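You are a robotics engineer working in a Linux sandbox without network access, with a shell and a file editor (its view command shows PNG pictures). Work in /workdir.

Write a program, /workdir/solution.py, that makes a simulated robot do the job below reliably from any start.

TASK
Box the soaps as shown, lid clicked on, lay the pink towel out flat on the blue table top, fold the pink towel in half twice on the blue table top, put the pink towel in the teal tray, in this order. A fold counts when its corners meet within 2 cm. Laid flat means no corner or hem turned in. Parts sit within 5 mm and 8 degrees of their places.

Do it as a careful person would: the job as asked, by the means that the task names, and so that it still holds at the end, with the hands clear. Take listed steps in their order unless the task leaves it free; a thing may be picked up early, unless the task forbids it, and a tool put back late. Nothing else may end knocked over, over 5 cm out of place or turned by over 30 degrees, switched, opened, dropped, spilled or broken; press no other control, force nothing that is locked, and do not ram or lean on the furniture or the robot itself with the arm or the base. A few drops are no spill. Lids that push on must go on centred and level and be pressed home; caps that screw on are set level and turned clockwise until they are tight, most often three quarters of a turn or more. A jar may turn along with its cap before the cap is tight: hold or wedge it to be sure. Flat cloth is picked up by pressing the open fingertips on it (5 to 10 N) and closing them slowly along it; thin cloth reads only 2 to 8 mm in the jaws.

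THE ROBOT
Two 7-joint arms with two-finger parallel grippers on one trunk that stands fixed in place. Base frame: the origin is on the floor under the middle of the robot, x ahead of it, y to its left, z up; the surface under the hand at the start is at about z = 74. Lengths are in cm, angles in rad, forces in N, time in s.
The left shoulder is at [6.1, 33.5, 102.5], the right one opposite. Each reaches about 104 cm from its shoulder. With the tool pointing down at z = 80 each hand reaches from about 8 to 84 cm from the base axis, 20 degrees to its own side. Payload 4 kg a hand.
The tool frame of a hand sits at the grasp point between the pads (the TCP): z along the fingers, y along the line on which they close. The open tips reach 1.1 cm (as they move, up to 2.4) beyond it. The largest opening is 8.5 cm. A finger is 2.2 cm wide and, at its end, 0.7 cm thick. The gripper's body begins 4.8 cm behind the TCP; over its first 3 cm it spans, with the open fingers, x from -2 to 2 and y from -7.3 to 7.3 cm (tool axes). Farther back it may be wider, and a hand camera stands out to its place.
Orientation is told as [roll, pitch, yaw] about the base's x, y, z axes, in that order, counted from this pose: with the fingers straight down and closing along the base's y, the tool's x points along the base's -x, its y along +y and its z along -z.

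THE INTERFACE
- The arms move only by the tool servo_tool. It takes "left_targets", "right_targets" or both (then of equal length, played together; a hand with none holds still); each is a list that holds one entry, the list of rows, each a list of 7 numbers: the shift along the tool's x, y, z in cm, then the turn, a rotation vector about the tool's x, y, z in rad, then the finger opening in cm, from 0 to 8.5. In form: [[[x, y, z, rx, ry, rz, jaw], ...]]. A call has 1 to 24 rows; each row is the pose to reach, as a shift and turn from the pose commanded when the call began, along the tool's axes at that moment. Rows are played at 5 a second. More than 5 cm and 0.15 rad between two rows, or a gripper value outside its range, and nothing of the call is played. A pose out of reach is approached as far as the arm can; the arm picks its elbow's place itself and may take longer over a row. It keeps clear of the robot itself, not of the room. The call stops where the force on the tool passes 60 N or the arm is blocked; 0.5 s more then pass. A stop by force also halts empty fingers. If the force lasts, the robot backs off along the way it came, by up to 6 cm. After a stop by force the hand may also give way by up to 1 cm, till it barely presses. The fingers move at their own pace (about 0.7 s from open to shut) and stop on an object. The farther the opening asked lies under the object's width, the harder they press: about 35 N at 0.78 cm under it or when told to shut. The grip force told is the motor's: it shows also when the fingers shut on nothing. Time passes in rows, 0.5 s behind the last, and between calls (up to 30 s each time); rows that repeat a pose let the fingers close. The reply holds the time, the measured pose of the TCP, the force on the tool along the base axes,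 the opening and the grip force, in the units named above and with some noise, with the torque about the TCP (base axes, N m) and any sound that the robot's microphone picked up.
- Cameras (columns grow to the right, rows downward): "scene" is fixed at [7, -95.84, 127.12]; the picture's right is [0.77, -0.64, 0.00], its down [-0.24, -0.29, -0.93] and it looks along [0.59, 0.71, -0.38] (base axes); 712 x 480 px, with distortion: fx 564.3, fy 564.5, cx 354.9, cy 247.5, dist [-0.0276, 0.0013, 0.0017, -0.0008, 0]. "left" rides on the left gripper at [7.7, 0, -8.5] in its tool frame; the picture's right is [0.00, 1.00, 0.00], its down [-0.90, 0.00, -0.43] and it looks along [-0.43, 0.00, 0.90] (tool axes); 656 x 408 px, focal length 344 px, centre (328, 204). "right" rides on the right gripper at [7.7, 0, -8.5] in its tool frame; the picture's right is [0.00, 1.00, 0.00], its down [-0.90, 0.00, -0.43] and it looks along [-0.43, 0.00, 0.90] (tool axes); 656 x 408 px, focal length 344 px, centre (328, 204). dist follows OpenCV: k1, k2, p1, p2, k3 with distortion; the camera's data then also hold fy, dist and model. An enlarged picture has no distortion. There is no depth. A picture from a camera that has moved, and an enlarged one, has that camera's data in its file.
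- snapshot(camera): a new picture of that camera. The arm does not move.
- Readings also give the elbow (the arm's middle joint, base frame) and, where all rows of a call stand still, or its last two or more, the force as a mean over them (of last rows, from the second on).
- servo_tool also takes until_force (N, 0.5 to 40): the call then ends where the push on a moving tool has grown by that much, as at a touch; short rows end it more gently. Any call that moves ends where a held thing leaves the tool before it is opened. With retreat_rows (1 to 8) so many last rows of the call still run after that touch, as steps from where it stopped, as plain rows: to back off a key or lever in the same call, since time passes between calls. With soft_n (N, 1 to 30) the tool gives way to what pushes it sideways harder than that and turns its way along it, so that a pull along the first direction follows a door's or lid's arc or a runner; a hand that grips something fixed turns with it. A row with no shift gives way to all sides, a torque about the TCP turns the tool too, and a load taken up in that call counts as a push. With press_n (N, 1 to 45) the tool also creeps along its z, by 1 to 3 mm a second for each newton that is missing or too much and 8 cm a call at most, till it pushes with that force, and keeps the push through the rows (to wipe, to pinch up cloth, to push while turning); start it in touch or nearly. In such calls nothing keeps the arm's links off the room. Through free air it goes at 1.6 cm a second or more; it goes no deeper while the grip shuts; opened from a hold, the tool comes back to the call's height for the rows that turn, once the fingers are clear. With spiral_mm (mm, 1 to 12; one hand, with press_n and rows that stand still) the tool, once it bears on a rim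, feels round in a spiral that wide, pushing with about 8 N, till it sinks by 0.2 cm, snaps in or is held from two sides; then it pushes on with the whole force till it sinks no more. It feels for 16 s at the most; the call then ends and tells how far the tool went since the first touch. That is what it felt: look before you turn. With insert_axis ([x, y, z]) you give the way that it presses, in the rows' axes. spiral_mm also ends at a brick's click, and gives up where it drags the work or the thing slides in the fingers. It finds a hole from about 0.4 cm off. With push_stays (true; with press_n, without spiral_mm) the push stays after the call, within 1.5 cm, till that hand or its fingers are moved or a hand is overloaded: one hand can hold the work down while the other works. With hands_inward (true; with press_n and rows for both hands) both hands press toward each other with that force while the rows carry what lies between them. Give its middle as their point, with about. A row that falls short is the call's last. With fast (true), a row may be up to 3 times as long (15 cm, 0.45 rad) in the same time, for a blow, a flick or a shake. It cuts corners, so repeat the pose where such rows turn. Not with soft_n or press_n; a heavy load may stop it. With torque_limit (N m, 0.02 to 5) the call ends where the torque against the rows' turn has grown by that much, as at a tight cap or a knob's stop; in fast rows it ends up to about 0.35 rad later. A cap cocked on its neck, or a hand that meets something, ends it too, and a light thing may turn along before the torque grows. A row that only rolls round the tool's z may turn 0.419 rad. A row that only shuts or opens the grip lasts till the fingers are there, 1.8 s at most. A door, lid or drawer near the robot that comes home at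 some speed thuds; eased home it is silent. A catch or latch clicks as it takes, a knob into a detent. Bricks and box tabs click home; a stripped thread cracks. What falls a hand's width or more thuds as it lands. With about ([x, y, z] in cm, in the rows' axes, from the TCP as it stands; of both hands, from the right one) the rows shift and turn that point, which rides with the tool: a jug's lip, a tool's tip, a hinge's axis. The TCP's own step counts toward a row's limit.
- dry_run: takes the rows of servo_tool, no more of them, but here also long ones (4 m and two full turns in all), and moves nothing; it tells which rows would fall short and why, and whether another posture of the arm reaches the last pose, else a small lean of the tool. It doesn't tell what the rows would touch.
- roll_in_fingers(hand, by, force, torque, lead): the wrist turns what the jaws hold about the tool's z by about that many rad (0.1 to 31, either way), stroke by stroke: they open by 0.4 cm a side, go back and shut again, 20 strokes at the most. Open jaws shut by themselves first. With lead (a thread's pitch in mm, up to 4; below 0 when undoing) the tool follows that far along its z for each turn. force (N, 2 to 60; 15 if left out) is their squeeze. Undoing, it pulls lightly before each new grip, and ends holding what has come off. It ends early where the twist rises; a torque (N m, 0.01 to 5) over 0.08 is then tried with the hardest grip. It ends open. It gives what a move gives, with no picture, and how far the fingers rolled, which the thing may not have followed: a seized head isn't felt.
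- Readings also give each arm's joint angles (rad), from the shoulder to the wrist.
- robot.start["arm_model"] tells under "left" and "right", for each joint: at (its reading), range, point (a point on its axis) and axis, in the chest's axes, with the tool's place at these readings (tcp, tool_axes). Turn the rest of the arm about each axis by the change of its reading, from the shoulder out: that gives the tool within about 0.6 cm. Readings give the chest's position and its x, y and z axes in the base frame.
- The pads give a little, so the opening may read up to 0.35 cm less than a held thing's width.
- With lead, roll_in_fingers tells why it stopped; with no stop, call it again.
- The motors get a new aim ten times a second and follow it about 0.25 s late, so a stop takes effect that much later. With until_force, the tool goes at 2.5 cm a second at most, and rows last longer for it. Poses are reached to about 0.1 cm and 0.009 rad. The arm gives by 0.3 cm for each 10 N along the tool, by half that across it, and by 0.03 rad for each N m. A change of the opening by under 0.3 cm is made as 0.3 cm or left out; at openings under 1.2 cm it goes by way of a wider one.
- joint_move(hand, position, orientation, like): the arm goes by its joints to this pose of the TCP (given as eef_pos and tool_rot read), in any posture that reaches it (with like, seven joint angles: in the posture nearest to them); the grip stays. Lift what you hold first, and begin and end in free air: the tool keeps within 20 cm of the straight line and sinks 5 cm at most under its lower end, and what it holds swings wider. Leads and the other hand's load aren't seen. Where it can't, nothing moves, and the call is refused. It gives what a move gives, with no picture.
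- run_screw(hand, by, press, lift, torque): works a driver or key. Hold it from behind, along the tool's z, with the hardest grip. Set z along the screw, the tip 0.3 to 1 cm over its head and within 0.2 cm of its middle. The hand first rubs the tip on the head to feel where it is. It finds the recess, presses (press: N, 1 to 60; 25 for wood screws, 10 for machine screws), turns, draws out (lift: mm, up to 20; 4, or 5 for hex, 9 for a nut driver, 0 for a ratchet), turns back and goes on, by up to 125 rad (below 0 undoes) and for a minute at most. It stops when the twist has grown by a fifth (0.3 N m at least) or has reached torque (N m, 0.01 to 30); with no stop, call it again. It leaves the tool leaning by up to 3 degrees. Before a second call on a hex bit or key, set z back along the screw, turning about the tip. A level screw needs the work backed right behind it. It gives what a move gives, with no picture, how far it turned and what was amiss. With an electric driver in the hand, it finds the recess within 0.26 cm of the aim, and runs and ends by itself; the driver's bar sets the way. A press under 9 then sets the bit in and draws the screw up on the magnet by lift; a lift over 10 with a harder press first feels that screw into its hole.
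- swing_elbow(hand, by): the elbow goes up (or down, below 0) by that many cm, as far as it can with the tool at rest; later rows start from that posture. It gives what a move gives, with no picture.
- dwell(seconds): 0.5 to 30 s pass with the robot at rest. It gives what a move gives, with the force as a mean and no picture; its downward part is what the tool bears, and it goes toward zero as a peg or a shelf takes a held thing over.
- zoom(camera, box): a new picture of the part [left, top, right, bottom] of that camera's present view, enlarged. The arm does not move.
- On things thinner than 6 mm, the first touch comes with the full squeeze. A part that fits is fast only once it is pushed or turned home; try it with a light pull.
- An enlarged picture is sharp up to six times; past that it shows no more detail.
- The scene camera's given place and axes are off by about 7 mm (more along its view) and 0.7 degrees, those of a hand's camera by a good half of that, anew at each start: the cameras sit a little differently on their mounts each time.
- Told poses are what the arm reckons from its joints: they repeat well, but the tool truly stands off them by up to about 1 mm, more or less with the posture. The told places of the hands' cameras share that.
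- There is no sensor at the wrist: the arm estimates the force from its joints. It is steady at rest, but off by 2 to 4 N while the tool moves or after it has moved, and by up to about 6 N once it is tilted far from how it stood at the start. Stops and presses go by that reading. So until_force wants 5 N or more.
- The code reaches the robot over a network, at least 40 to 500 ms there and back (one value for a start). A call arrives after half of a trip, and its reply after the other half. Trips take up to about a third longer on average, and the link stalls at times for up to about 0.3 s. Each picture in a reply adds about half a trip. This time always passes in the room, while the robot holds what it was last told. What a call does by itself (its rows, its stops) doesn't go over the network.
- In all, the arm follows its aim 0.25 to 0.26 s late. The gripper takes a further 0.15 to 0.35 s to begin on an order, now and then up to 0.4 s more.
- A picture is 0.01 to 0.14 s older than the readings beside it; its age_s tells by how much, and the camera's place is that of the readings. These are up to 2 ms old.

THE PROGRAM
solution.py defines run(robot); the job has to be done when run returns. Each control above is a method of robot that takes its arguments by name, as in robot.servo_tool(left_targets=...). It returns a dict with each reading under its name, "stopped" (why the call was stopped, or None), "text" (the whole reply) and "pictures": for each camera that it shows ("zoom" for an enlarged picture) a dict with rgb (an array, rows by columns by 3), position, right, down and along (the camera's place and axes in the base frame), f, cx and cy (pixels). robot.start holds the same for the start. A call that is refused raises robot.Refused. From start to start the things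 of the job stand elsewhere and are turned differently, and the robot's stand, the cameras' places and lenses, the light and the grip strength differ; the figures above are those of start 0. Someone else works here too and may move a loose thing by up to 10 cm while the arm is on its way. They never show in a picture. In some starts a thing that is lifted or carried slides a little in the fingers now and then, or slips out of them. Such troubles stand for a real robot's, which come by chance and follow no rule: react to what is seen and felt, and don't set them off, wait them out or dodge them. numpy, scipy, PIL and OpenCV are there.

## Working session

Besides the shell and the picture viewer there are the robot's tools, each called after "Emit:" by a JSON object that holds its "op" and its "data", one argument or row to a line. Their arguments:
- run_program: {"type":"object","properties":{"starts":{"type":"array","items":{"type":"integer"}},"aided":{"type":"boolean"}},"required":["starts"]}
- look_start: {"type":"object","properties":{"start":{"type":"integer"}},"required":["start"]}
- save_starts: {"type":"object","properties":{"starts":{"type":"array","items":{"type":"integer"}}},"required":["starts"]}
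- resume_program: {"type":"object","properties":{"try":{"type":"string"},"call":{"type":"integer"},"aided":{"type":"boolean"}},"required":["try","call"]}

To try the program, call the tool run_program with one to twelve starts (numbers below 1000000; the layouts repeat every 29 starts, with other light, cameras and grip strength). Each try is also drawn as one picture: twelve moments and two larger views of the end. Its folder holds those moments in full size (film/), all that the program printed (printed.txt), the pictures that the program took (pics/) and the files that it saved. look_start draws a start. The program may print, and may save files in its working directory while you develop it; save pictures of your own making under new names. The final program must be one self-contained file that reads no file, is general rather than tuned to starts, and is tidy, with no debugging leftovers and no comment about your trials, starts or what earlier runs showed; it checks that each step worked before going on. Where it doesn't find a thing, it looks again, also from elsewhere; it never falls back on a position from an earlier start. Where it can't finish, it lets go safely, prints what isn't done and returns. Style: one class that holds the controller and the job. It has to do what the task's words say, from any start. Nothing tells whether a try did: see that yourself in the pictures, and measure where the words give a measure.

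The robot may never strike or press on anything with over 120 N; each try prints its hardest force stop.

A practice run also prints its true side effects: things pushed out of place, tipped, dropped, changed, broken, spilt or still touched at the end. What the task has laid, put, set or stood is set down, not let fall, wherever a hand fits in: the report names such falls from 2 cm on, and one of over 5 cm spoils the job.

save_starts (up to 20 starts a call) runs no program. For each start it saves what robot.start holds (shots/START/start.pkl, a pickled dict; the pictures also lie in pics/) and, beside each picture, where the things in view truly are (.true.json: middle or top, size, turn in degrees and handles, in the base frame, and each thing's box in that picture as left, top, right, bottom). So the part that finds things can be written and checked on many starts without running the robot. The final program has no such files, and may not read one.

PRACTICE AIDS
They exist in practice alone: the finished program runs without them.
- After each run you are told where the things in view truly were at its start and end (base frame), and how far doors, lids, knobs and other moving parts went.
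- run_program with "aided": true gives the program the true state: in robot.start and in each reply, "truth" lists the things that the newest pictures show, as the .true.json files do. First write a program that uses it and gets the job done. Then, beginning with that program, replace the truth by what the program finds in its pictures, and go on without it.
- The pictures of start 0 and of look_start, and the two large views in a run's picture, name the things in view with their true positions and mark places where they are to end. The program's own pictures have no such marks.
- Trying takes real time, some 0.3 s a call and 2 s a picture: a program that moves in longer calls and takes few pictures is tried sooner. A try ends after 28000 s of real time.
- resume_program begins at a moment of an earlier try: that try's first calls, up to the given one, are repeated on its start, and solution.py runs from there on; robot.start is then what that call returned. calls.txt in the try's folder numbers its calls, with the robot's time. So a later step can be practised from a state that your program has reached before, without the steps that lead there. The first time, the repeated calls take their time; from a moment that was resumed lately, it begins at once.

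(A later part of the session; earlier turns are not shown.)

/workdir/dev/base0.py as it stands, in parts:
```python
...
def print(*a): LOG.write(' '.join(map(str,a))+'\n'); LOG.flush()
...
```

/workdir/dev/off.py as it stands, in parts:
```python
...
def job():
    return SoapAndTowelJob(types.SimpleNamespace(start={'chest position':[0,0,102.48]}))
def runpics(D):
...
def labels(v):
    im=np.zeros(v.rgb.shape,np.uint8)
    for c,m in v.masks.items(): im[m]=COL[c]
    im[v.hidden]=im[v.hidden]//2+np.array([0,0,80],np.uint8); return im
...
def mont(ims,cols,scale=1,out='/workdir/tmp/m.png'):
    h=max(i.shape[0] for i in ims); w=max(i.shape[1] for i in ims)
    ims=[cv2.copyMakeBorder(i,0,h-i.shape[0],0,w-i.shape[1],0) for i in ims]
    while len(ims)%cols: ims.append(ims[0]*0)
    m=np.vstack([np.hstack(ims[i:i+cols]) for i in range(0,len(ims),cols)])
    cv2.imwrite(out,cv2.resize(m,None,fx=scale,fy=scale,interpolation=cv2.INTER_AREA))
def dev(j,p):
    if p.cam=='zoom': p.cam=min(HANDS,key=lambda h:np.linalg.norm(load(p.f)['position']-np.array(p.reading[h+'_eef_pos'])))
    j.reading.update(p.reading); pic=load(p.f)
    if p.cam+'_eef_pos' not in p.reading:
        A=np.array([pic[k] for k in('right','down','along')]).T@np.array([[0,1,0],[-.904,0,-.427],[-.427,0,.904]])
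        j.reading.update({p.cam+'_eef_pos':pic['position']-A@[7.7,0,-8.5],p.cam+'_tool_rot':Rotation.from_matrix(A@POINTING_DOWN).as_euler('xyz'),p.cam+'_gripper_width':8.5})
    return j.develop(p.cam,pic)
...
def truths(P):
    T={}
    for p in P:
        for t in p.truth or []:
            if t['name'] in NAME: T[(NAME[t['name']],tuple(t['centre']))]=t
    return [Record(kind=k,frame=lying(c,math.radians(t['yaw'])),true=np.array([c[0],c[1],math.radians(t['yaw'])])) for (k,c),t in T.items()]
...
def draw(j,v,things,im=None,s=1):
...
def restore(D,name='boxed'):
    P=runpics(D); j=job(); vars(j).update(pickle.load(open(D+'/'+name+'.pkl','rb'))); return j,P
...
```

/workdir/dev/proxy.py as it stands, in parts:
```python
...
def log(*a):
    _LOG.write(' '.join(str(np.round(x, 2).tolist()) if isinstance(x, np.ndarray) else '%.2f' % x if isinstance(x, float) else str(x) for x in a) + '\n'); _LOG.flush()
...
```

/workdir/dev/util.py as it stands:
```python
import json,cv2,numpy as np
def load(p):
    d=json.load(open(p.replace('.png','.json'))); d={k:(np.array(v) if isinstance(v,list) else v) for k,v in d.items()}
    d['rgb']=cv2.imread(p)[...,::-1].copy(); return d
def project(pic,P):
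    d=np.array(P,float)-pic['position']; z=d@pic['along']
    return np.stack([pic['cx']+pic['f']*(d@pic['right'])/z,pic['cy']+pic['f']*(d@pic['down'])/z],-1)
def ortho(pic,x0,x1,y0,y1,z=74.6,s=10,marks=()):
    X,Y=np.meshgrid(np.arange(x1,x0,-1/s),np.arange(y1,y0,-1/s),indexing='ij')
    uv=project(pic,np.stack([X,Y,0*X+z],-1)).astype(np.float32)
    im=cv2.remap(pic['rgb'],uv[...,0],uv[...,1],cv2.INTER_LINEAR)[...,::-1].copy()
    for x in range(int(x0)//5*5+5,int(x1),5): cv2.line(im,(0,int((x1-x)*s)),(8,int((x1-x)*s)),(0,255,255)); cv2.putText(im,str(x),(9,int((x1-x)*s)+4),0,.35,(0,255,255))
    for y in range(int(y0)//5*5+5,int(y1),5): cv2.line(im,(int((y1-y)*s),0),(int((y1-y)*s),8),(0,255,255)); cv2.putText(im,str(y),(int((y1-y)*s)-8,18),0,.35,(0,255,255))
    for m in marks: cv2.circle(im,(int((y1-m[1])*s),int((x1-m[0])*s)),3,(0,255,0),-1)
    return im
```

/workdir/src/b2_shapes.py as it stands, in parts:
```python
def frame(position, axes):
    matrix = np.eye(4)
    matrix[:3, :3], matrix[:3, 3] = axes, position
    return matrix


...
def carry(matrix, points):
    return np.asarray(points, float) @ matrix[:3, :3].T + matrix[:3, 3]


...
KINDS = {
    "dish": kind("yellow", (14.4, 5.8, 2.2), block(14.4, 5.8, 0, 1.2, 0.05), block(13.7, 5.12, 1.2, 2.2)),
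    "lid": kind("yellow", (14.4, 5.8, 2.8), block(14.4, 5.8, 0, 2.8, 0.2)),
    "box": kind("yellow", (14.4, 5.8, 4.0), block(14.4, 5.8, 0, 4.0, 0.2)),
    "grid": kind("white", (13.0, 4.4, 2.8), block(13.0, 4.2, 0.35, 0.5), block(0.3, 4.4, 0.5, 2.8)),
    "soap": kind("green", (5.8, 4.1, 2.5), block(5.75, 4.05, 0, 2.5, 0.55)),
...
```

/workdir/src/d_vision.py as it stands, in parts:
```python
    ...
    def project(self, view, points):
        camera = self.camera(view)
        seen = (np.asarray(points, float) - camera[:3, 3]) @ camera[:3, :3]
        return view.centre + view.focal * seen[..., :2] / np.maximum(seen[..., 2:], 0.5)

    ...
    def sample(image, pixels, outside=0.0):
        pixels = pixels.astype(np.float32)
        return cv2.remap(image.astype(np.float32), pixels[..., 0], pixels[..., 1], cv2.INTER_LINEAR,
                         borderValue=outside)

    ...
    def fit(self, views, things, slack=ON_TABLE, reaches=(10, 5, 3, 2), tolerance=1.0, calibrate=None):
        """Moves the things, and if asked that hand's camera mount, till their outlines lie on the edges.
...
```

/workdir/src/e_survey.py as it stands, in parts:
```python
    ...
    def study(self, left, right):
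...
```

View /workdir/tmp/m.png

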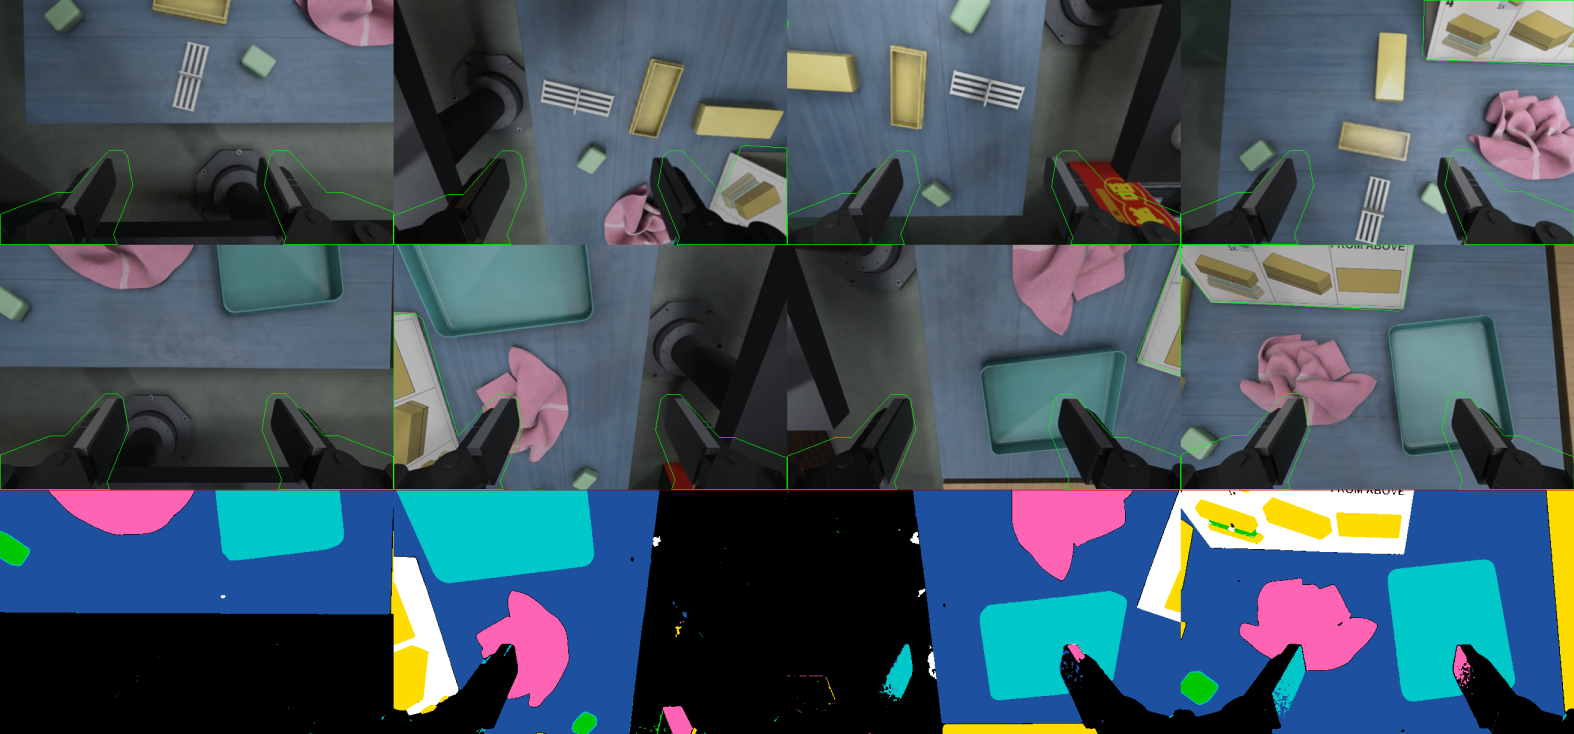

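```bash
cd /workdir; cat > tmp/a.py <<'E'
exec(open('/workdir/dev/off.py').read())
P=runpics('/workdir/runs/054_start13'); j=job(); j.leaflet=None
L=[dev(j,p) for p in P if p.cam=='left' and p.n>0]; R=[dev(j,p) for p in P if p.cam=='right' and p.n>0]
f=j.dish_or_lid
def g(views,t):
    across, along = np.meshgrid(np.linspace(-2.45, 2.45, 50), np.linspace(-5, 5, 30))
    top = np.stack([along, across, np.full_like(along, KINDS[t.kind].size[2])], axis=-1); st=[]
    for view in views:
            pixels = j.project(view, carry(t.frame, top))
            rows = (j.sample(view.hidden, pixels, 1.0) < 0.5).all(axis=1)
            if rows.sum() >= 10:
                profile = np.log(j.sample(view.rgb[..., 1], pixels[rows])).mean(axis=0)
                st.append(abs(profile[4:] - 2 * profile[2:-2] + profile[:-4]).max())
    print(t.kind,t.frame[:2,3].round(1),round(t.match,2),np.round(st,2),f(views,t)); return f(views,t)
j.dish_or_lid=g
try: j.study(L,R)
except Exception as e: print(e)
j,P=restore('/workdir/runs/054_start30','end'); v=dev(j,P[-1]); print(P[-1].reading['left_eef_pos'],P[-2].reading['left_eef_pos'],P[-3].reading['left_eef_pos'],P[-4].reading['left_eef_pos'])
print(j.clutter[(j.clutter[:,1]>-10)&(j.clutter[:,1]<30)][::5].round(0).tolist(), j.leaflet[:2,3])
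ims=[]
for p in P[-6:]: v=dev(j,p); ims+=[draw(j,v,[]),labels(v)]
mont(ims,4,0.6)
E
python3 tmp/a.py; sed -n 12,40p runs/054_start30/log.txt | cut -c1-250 | head -12
```

```text
dish [79.3 20.7] 0.66 [0.16 0.05 0.11] lid
lid [78.6 20.3] 0.57 [0.03 0.01 0.38] lid
the soap dish or the tray is not to be seen
[51.47, 35.73, 83.33] [54.93, 3.92, 107.03] [51.58, -2.37, 114.97] [51.43, -2.51, 115.08]
[] [64.75 -1.5 ]
DUMP boxed call 142
#156 326s see_towel  -> towel 
      TRUE [[64.1,-7.8,74.4],[53.4,-15.1,74.3],[51.0,-19.2,76.3],[58.3,4.1,76.0]] top 80.4 open 0.31
#156 326s quadrangle towel -> {corners=[[43.6, -6.9], [50.5, -19.8], [64.5, -7.5], [58.3, 4.5]] gaps=[0.8, 0.0, 0.0, 0.0] stray=4.29 bends=[0.5, 1.4, 0.9, 1.9] sides=[14.6, 18.7, 13.4, 18.6]} 
 #181 376s park_box  -> None 
#181 376s make_room towel -> False lane 4.0 near 34.5 far 64.8 
#195 394s see_towel  -> towel 
      TRUE [[64.1,-7.8,74.4],[53.4,-15.1,74.3],[51.0,-19.2,76.3],[58.3,4.1,76.0]] top 80.4 open 0.31
#195 394s quadrangle towel -> {corners=[[43.5, -7.0], [50.5, -19.8], [64.5, -7.4], [58.3, 4.5]] gaps=[0.8, 0.0, 0.0, 0.0] stray=4.29 bends=[0.5, 1.4, 0.9, 2.0] sides=[14.6, 18.7, 13.5, 18.6]} 
 #199 400s park_box  -> None 
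#199 400s make_room towel -> False lane 4.0 near 34.5 far 64.8 
#213 416s see_towel  -> towel 
```

View /workdir/tmp/m.png

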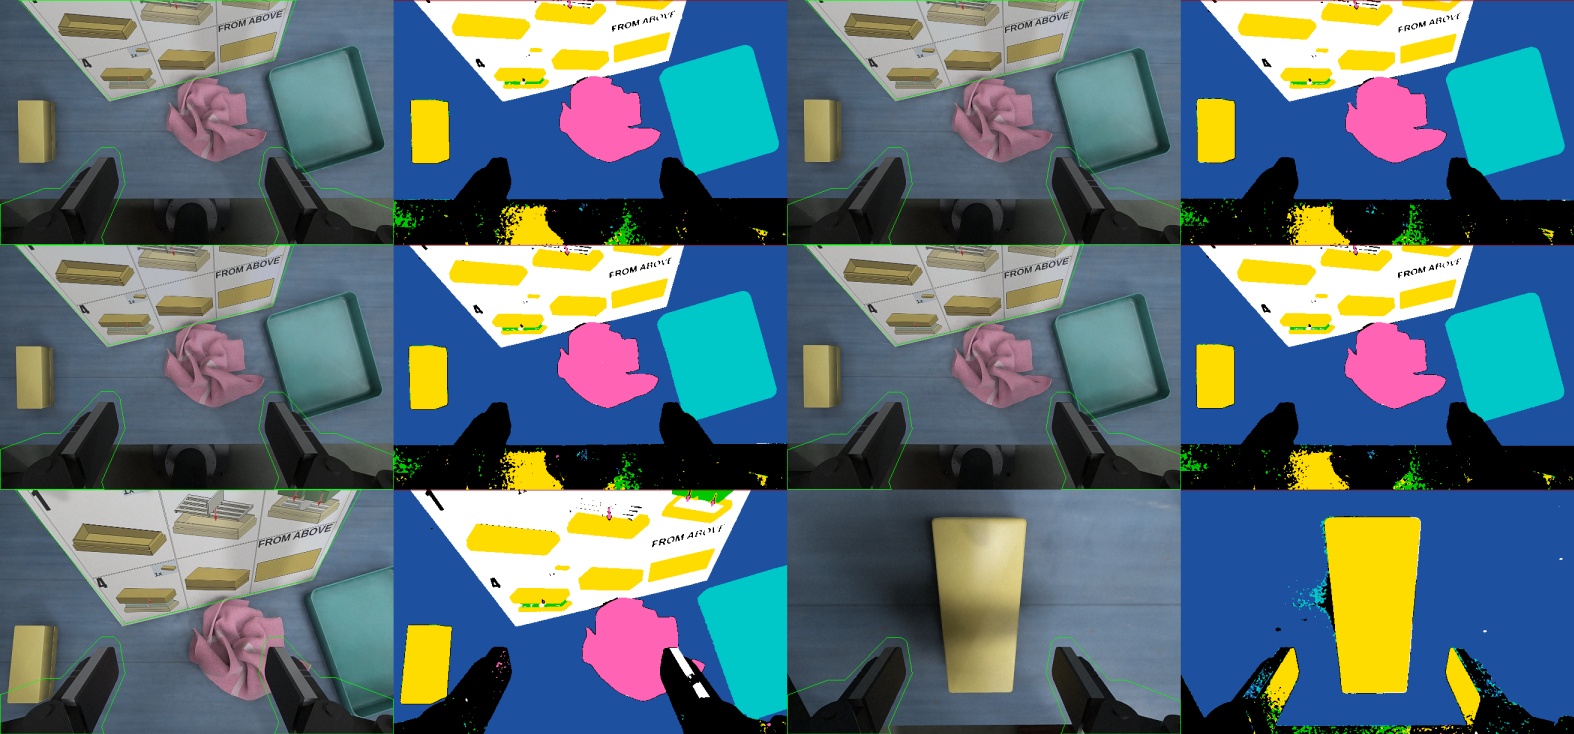

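```bash
cd /workdir; cat > tmp/a.py <<'E'
import pickle,numpy as np,glob
seen=set()
for D in sorted(glob.glob('/workdir/runs/0[2-9]*')):
    try: S=pickle.load(open(D+'/shots.pkl','rb'))
    except Exception: continue
    for nm in ('leaflet','teal tray'):
      last=None
      for p in S:
        for t in p.get('truth') or []:
            if t['name']==nm:
                c=np.r_[t['centre'][:2],t['yaw']]
                if last is not None and abs(c-last)[:2].max()>1.5: print(D[-11:],nm,p['n'],last,c)
                last=c
E
python3 tmp/a.py; ls runs | sed 's/.*_start//' | sort -n | uniq | tr '\n' ' '; cat > tmp/a.py <<'E'
exec(open('/workdir/dev/off.py').read())
P=runpics('/workdir/runs/054_start13'); j=job(); j.leaflet=None
L=[dev(j,p) for p in P if p.cam=='left' and p.n>0]; R=[dev(j,p) for p in P if p.cam=='right' and p.n>0]
f=j.fit
def g(views,things,*a,**k):
    b=things[0].frame[:2,3].copy(); f(views,things,*a,**k); t=things[0]; print(t.kind,b,t.frame[:2,3].round(1),round(t.match,2),round(t.visible,2))
j.fit=g
try: j.study(L,R)
except Exception as e: print(e)
j.fit=f; T=truths(P); T=[t for t in T if t.kind!='tray']; ims=[draw(j,v,T) for v in L[1:]]
j.fit(L,T,np.array([.01,.01,0,0,0,.01]),reaches=(30,20,14,10,6,3,2),calibrate='left'); print(j.mount['left'].round(3),[t.match for t in T])
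mont(ims,3,0.8)
E
python3 tmp/a.py
```

```text
/023_start1 leaflet 80 [ 80.6   6.2 -96. ] [ 77.9  -2.6 -85. ]
/031_start5 teal tray 209 [ 68.9 -30.2 -95. ] [  67.3  -29.1 -133. ]
/031_start5 teal tray 231 [  67.5  -29.  -133. ] [  65.1  -29.8 -125. ]
/031_start7 teal tray 173 [ 49.8 -30.2 -81. ] [ 51.5 -28.5 -81. ]
/031_start7 teal tray 213 [ 52.5 -27.2 -80. ] [ 50.6 -25.7 -78. ]
/031_start7 teal tray 316 [ 51.2 -23.3 -81. ] [ 53.5 -21.7 -82. ]
/031_start7 teal tray 327 [ 53.5 -21.7 -82. ] [ 55.7 -20.2 -83. ]
/031_start7 teal tray 338 [ 55.7 -20.2 -83. ] [ 57.5 -19.2 -84. ]
/041_start1 leaflet 87 [ 80.6   6.2 -96. ] [ 74.8  -2.3 -78. ]
/049_start8 teal tray 374 [  58.3  -42.7 -115. ] [  56.6  -45.7 -114. ]
/050_start1 leaflet 88 [ 80.6   6.2 -96. ] [ 75.1  -2.5 -79. ]
054_start15 leaflet 306 [ 77.7  -6.3 -87. ] [ 80.1  -6.  -86. ]
054_start30 leaflet 86 [ 80.6   6.1 -96. ] [ 72.5   0.2 -74. ]
0 1 2 3 4 5 6 7 8 9 10 11 12 13 14 15 29 30 31 35 58 64 87 93 122 151 180 209 dish [79.   20.75] [79.3 20.7] 0.66 0.66
dish [62.75 24.  ] [62.7 23.9] 0.36 0.88
dish [48.5 24.5] [48.5 24.5] 0.0 0.94
grid [48.5  24.75] [48.7 25.2] 0.64 0.99
soap [60.   48.75] [59.8 49. ] 0.83 0.55
soap [51.25 12.25] [51.3 12.5] 0.58 0.94
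lid [78.75 20.75] [78.6 20.3] 0.57 0.63
tray [ 63.5  -38.75] [ 63.4 -38.6] 1.0 0.64
tray [ 63.5  -38.75] [ 61.7 -40.9] 0.57 0.61
the soap dish or the tray is not to be seen
[ 0.811 -0.312 -0.265 -0.013  0.005  0.003] [0.9922279792746114, 0.9866666666666667, 0.9772727272727273, 0.9426229508196722, 0.8663793103448276]
```

View /workdir/tmp/m.png

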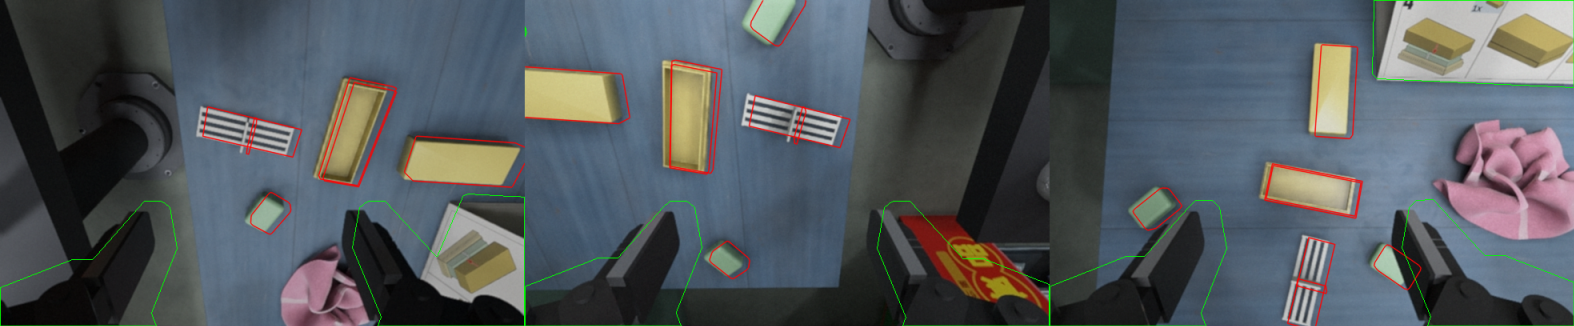

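```bash
cd /workdir && wc -l src/*.py && cat mk.sh && cat dev/h_one.py && cat src/a_head.py src/b1_geom.py src/b2_shapes.py
```

```text
   28 src/a_head.py
   46 src/b1_geom.py
  112 src/b2_shapes.py
  196 src/c_motion.py
  214 src/d_vision.py
   87 src/e_survey.py
  382 src/f_soap.py
  132 src/g_towel_eye.py
  238 src/h_towel.py
  110 src/i_fold.py
  113 src/j_tray.py
   47 src/k_job.py
 1705 total
#!/bin/bash
# mk.sh [dev files...]   (no args: final plain build)
cd /workdir
if [ -z "$1" ]; then cat src/*.py > solution.py; else cat src/*.py dev/proxy.py "$@" > solution.py; fi
python3 dev/lint.py && wc -l solution.py
ATTEMPTS=2
"""Box the soaps, then spread the towel, fold it twice and put it in the tray.

Lengths are in cm, angles in rad, places in the robot's base frame. A hand's pose is
[x, y, z, yaw, lean x, lean y, jaw]: yaw is pi with the camera on the far side, and the
lean is the way the fingers point off the vertical. A thing's place is [x, y, yaw].
"""
import itertools
import math
from types import SimpleNamespace as Record

import cv2
import numpy as np
from scipy import ndimage
from scipy.optimize import least_squares
from scipy.spatial import KDTree
from scipy.spatial.distance import pdist
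from scipy.spatial.transform import Rotation

PI = math.pi
HANDS = ("left", "right")
SIDE = {"left": 1.0, "right": -1.0}
POINTING_DOWN = np.diag([-1.0, 1.0, -1.0])
UPRIGHT = (0.0, 0.0)

TABLE = 74.0
WRIST = 31.0        # from the TCP back to the middle of the wrist
REACH = 71.5        # from the shoulder to the wrist, short of a straight elbow
OPEN = 8.5


def unit(vector):
    vector = np.asarray(vector, float)
    return vector / max(np.linalg.norm(vector), 1e-9)


def heading(angle):
    return np.array([np.cos(angle), np.sin(angle)])


def bearing(vector):
    return np.arctan2(vector[1], vector[0])


def leftward(vector):
    return np.array([-vector[1], vector[0]])


def nearest(angle, reference, period=2 * PI):
    """The angle, changed by whole periods to lie nearest to the reference."""
    return (angle - reference + period / 2) % period - period / 2 + reference


def turn(*vector):
    return Rotation.from_rotvec(vector).as_matrix()


def tool_axes(yaw, lean=UPRIGHT):
    return turn(lean[1], -lean[0], 0) @ turn(0, 0, yaw) @ POINTING_DOWN


def yaw_and_lean(axes):
    lean = unit(axes[:2, 2]) * math.acos(min(1.0, -axes[2, 2]))
    return bearing((turn(lean[1], -lean[0], 0).T @ axes @ POINTING_DOWN)[:2, 0]), lean


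def largest(mask, within=True):
    """The connected patch of the mask that has the most cells in this region."""
    labels = ndimage.label(mask)[0]
    counted = labels[mask & within]
    return labels == (np.bincount(counted).argmax() if len(counted) else -1)


def outermost(points, way):
    return points[np.argmax(points @ way)]


def frame(position, axes):
    matrix = np.eye(4)
    matrix[:3, :3], matrix[:3, 3] = axes, position
    return matrix


def lying(point, yaw, height=TABLE):
    """The frame of a thing that stands level, with its foot at this height."""
    return frame([point[0], point[1], height], turn(0, 0, yaw))


def shifted(matrix, step):
    return frame([step[0], step[1], 0], np.eye(3)) @ matrix


def raised(matrix, height):
    return frame([*matrix[:2, 3], height], matrix[:3, :3])


def nudge(change):
    return frame(change[:3], turn(*change[3:]))


def carry(matrix, points):
    return np.asarray(points, float) @ matrix[:3, :3].T + matrix[:3, 3]


def yaw_of(matrix):
    return bearing(matrix[:2, 0])


def box_distance(box, half, points):
    """From these points to the box with this middle frame; below zero inside it."""
    beyond = abs(carry(np.linalg.inv(box), points)) - half
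    return np.linalg.norm(np.maximum(beyond, 0), axis=-1) + np.minimum(beyond.max(axis=-1), 0)


def block(length, width, foot, top, radius=0.0, upright_edges_only=False):
    """Points whose hull is a box with rounded edges."""
    rounding = radius * np.array([1, 1, not upright_edges_only])
    half = np.array([length, width, top - foot]) / 2 - rounding
    bulges = np.array([unit(way) for way in itertools.product((0, 1), repeat=3) if any(way)]) * rounding
    points = [np.array(signs) * (half + bulges) for signs in itertools.product((-1, 1), repeat=3)]
    return np.unique(np.concatenate(points) + [0, 0, (foot + top) / 2], axis=0)


def tip_length(jaw):
    """How far the fingertips reach beyond the TCP at this opening."""
    return 2.4 - 1.3 * (max(jaw, 0.0) / OPEN) ** 2.3


def fingers(jaw):
    """The pads and the links behind them, as convex pieces in the tool's frame."""
    face, tip = jaw / 2, tip_length(jaw)
    pad = [(1.1, face, tip), (1.1, face + 0.7, tip), (1.1, face, tip - 3.8), (1.1, face + 1.1, tip - 3.8)]
    link = [(1.4, face, tip - 3.5), (1.4, face + 1.4, tip - 3.5), (1.9, face, tip - 4.8),
            (1.4, face + 3.1, tip - 4.8), (1.4, 6.9, -7.0), (1.9, 1.0, -7.0)]
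    return [np.concatenate([np.array(piece) * [front, side, 1] for front in (-1, 1)])
            for piece in (pad, link) for side in (-1, 1)]


def kind(colour, size, *pieces):
    return Record(colour=colour, size=np.array(size), pieces=pieces)


KINDS = {
    "dish": kind("yellow", (14.4, 5.8, 2.2), block(14.4, 5.8, 0, 1.2, 0.05), block(13.7, 5.12, 1.2, 2.2)),
    "lid": kind("yellow", (14.4, 5.8, 2.8), block(14.4, 5.8, 0, 2.8, 0.2)),
    "box": kind("yellow", (14.4, 5.8, 4.0), block(14.4, 5.8, 0, 4.0, 0.2)),
    "grid": kind("white", (13.0, 4.4, 2.8), block(13.0, 4.2, 0.35, 0.5), block(0.3, 4.4, 0.5, 2.8)),
    "soap": kind("green", (5.8, 4.1, 2.5), block(5.75, 4.05, 0, 2.5, 0.55)),
    "tray": kind("teal", (22.0, 26.0, 3.5), block(21.9, 25.9, 0, 3.5, 1.7, True)),
}
# The leaflet's frame is in the middle of its foot, with x to the back: the card's corners, then its base's.
LEAFLET_HULL = np.array([[x, y, z] for x, z in ((0, 0), (13.5, 26.5), (19.3, 0)) for y in (-21.0, 21.0)])

# The hand behind its fingers, as balls in the tool's frame: x, y, z, radius.
HAND_BALLS = np.array([[0, 0, -10, 4.2], [0, 0, -15, 4.7], [0, 0, -21, 4.7], [0, 0, -28, 5.2], [8.3, 0, -9.7, 2.3],
                       [6, 2.8, -16, 2.4], [6, -2.8, -16, 2.4], [-5, 0, -10.5, 2.4]])
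# How each part is held: the tool's yaw on it, the fingertips' height over its foot, its width there, and the
# openings to come at it, to hold it and to let it go.
GRIPS = {
    "grid": Record(yaw=PI / 2, tips=1.2, width=0.3, wide=3.0, tight=0.0, loose=2.0),
    "soap": Record(yaw=0.0, tips=0.9, width=4.05, wide=6.4, tight=3.2, loose=5.2),
    "lid": Record(yaw=0.0, tips=1.0, width=5.75, wide=8.2, tight=5.0, loose=7.6),
    "box": Record(yaw=0.0, tips=1.8, width=5.75, wide=8.2, tight=5.0, loose=7.6),
}
# Where the parts' feet sit in the dish's frame.
GRID_SEAT, SOAP_SEATS, LID_SEAT = (0, 0, 0.4), ((3.3, 0, 0.9), (-3.3, 0, 0.9)), (0, 0, 1.2)
TOWEL, HALF, QUARTER = (37.5, 29.2), (38.2, 14.8), (19.3, 15.2)
LANDING = {"left": (2.1, 1.45), "right": (-1.1, 1.6)}
ATTEMPTS = 10
SHORT = 6.4
MEETING = 1.85
HEM_SLANTS = np.array([[0, 0.15], [-0.2, 0]])
OVERHANG = 3.4      # of the folded towel over the table's edge, for a finger to get under it
GRIP_INSET = 4.0    # of the hold on the folded towel, from its loose corners
TRAY_FLOOR = TABLE + 0.4
STEPS = ("box the soaps", "lay the towel out flat", "fold the towel in half twice", "put the towel in the tray")
HOVER = 83.5        # of the TCP, for a close look
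CARRY = 4.1         # of a carried part's foot over the table

# Hues (degrees) of log(red / green), log(blue / green), once the table top has TABLE_TINT.
TABLE_TINT = np.array([-0.18, 0.0, 0.16])
HUES = {"pink": (-15, 70), "blue": (105, 162), "teal": (162, 203), "green": (203, 257), "yellow": (257, 320)}
SHADED = {"yellow": "green", "green": "teal"}    # upright sides take on the table's blue
CELL = 0.25                                 # of the maps that pictures are turned into
ON_TABLE = np.array([3, 3, 0, 0, 0, 0.5])   # how far a fit may shift and turn a thing, in its own axes
ASKEW = np.array([2, 2, 1.5, 0.2, 0.2, 0.3])
MOUNT_SLACK = np.array([0.4, 0.4, 0.4, 0.007, 0.007, 0.007])
```

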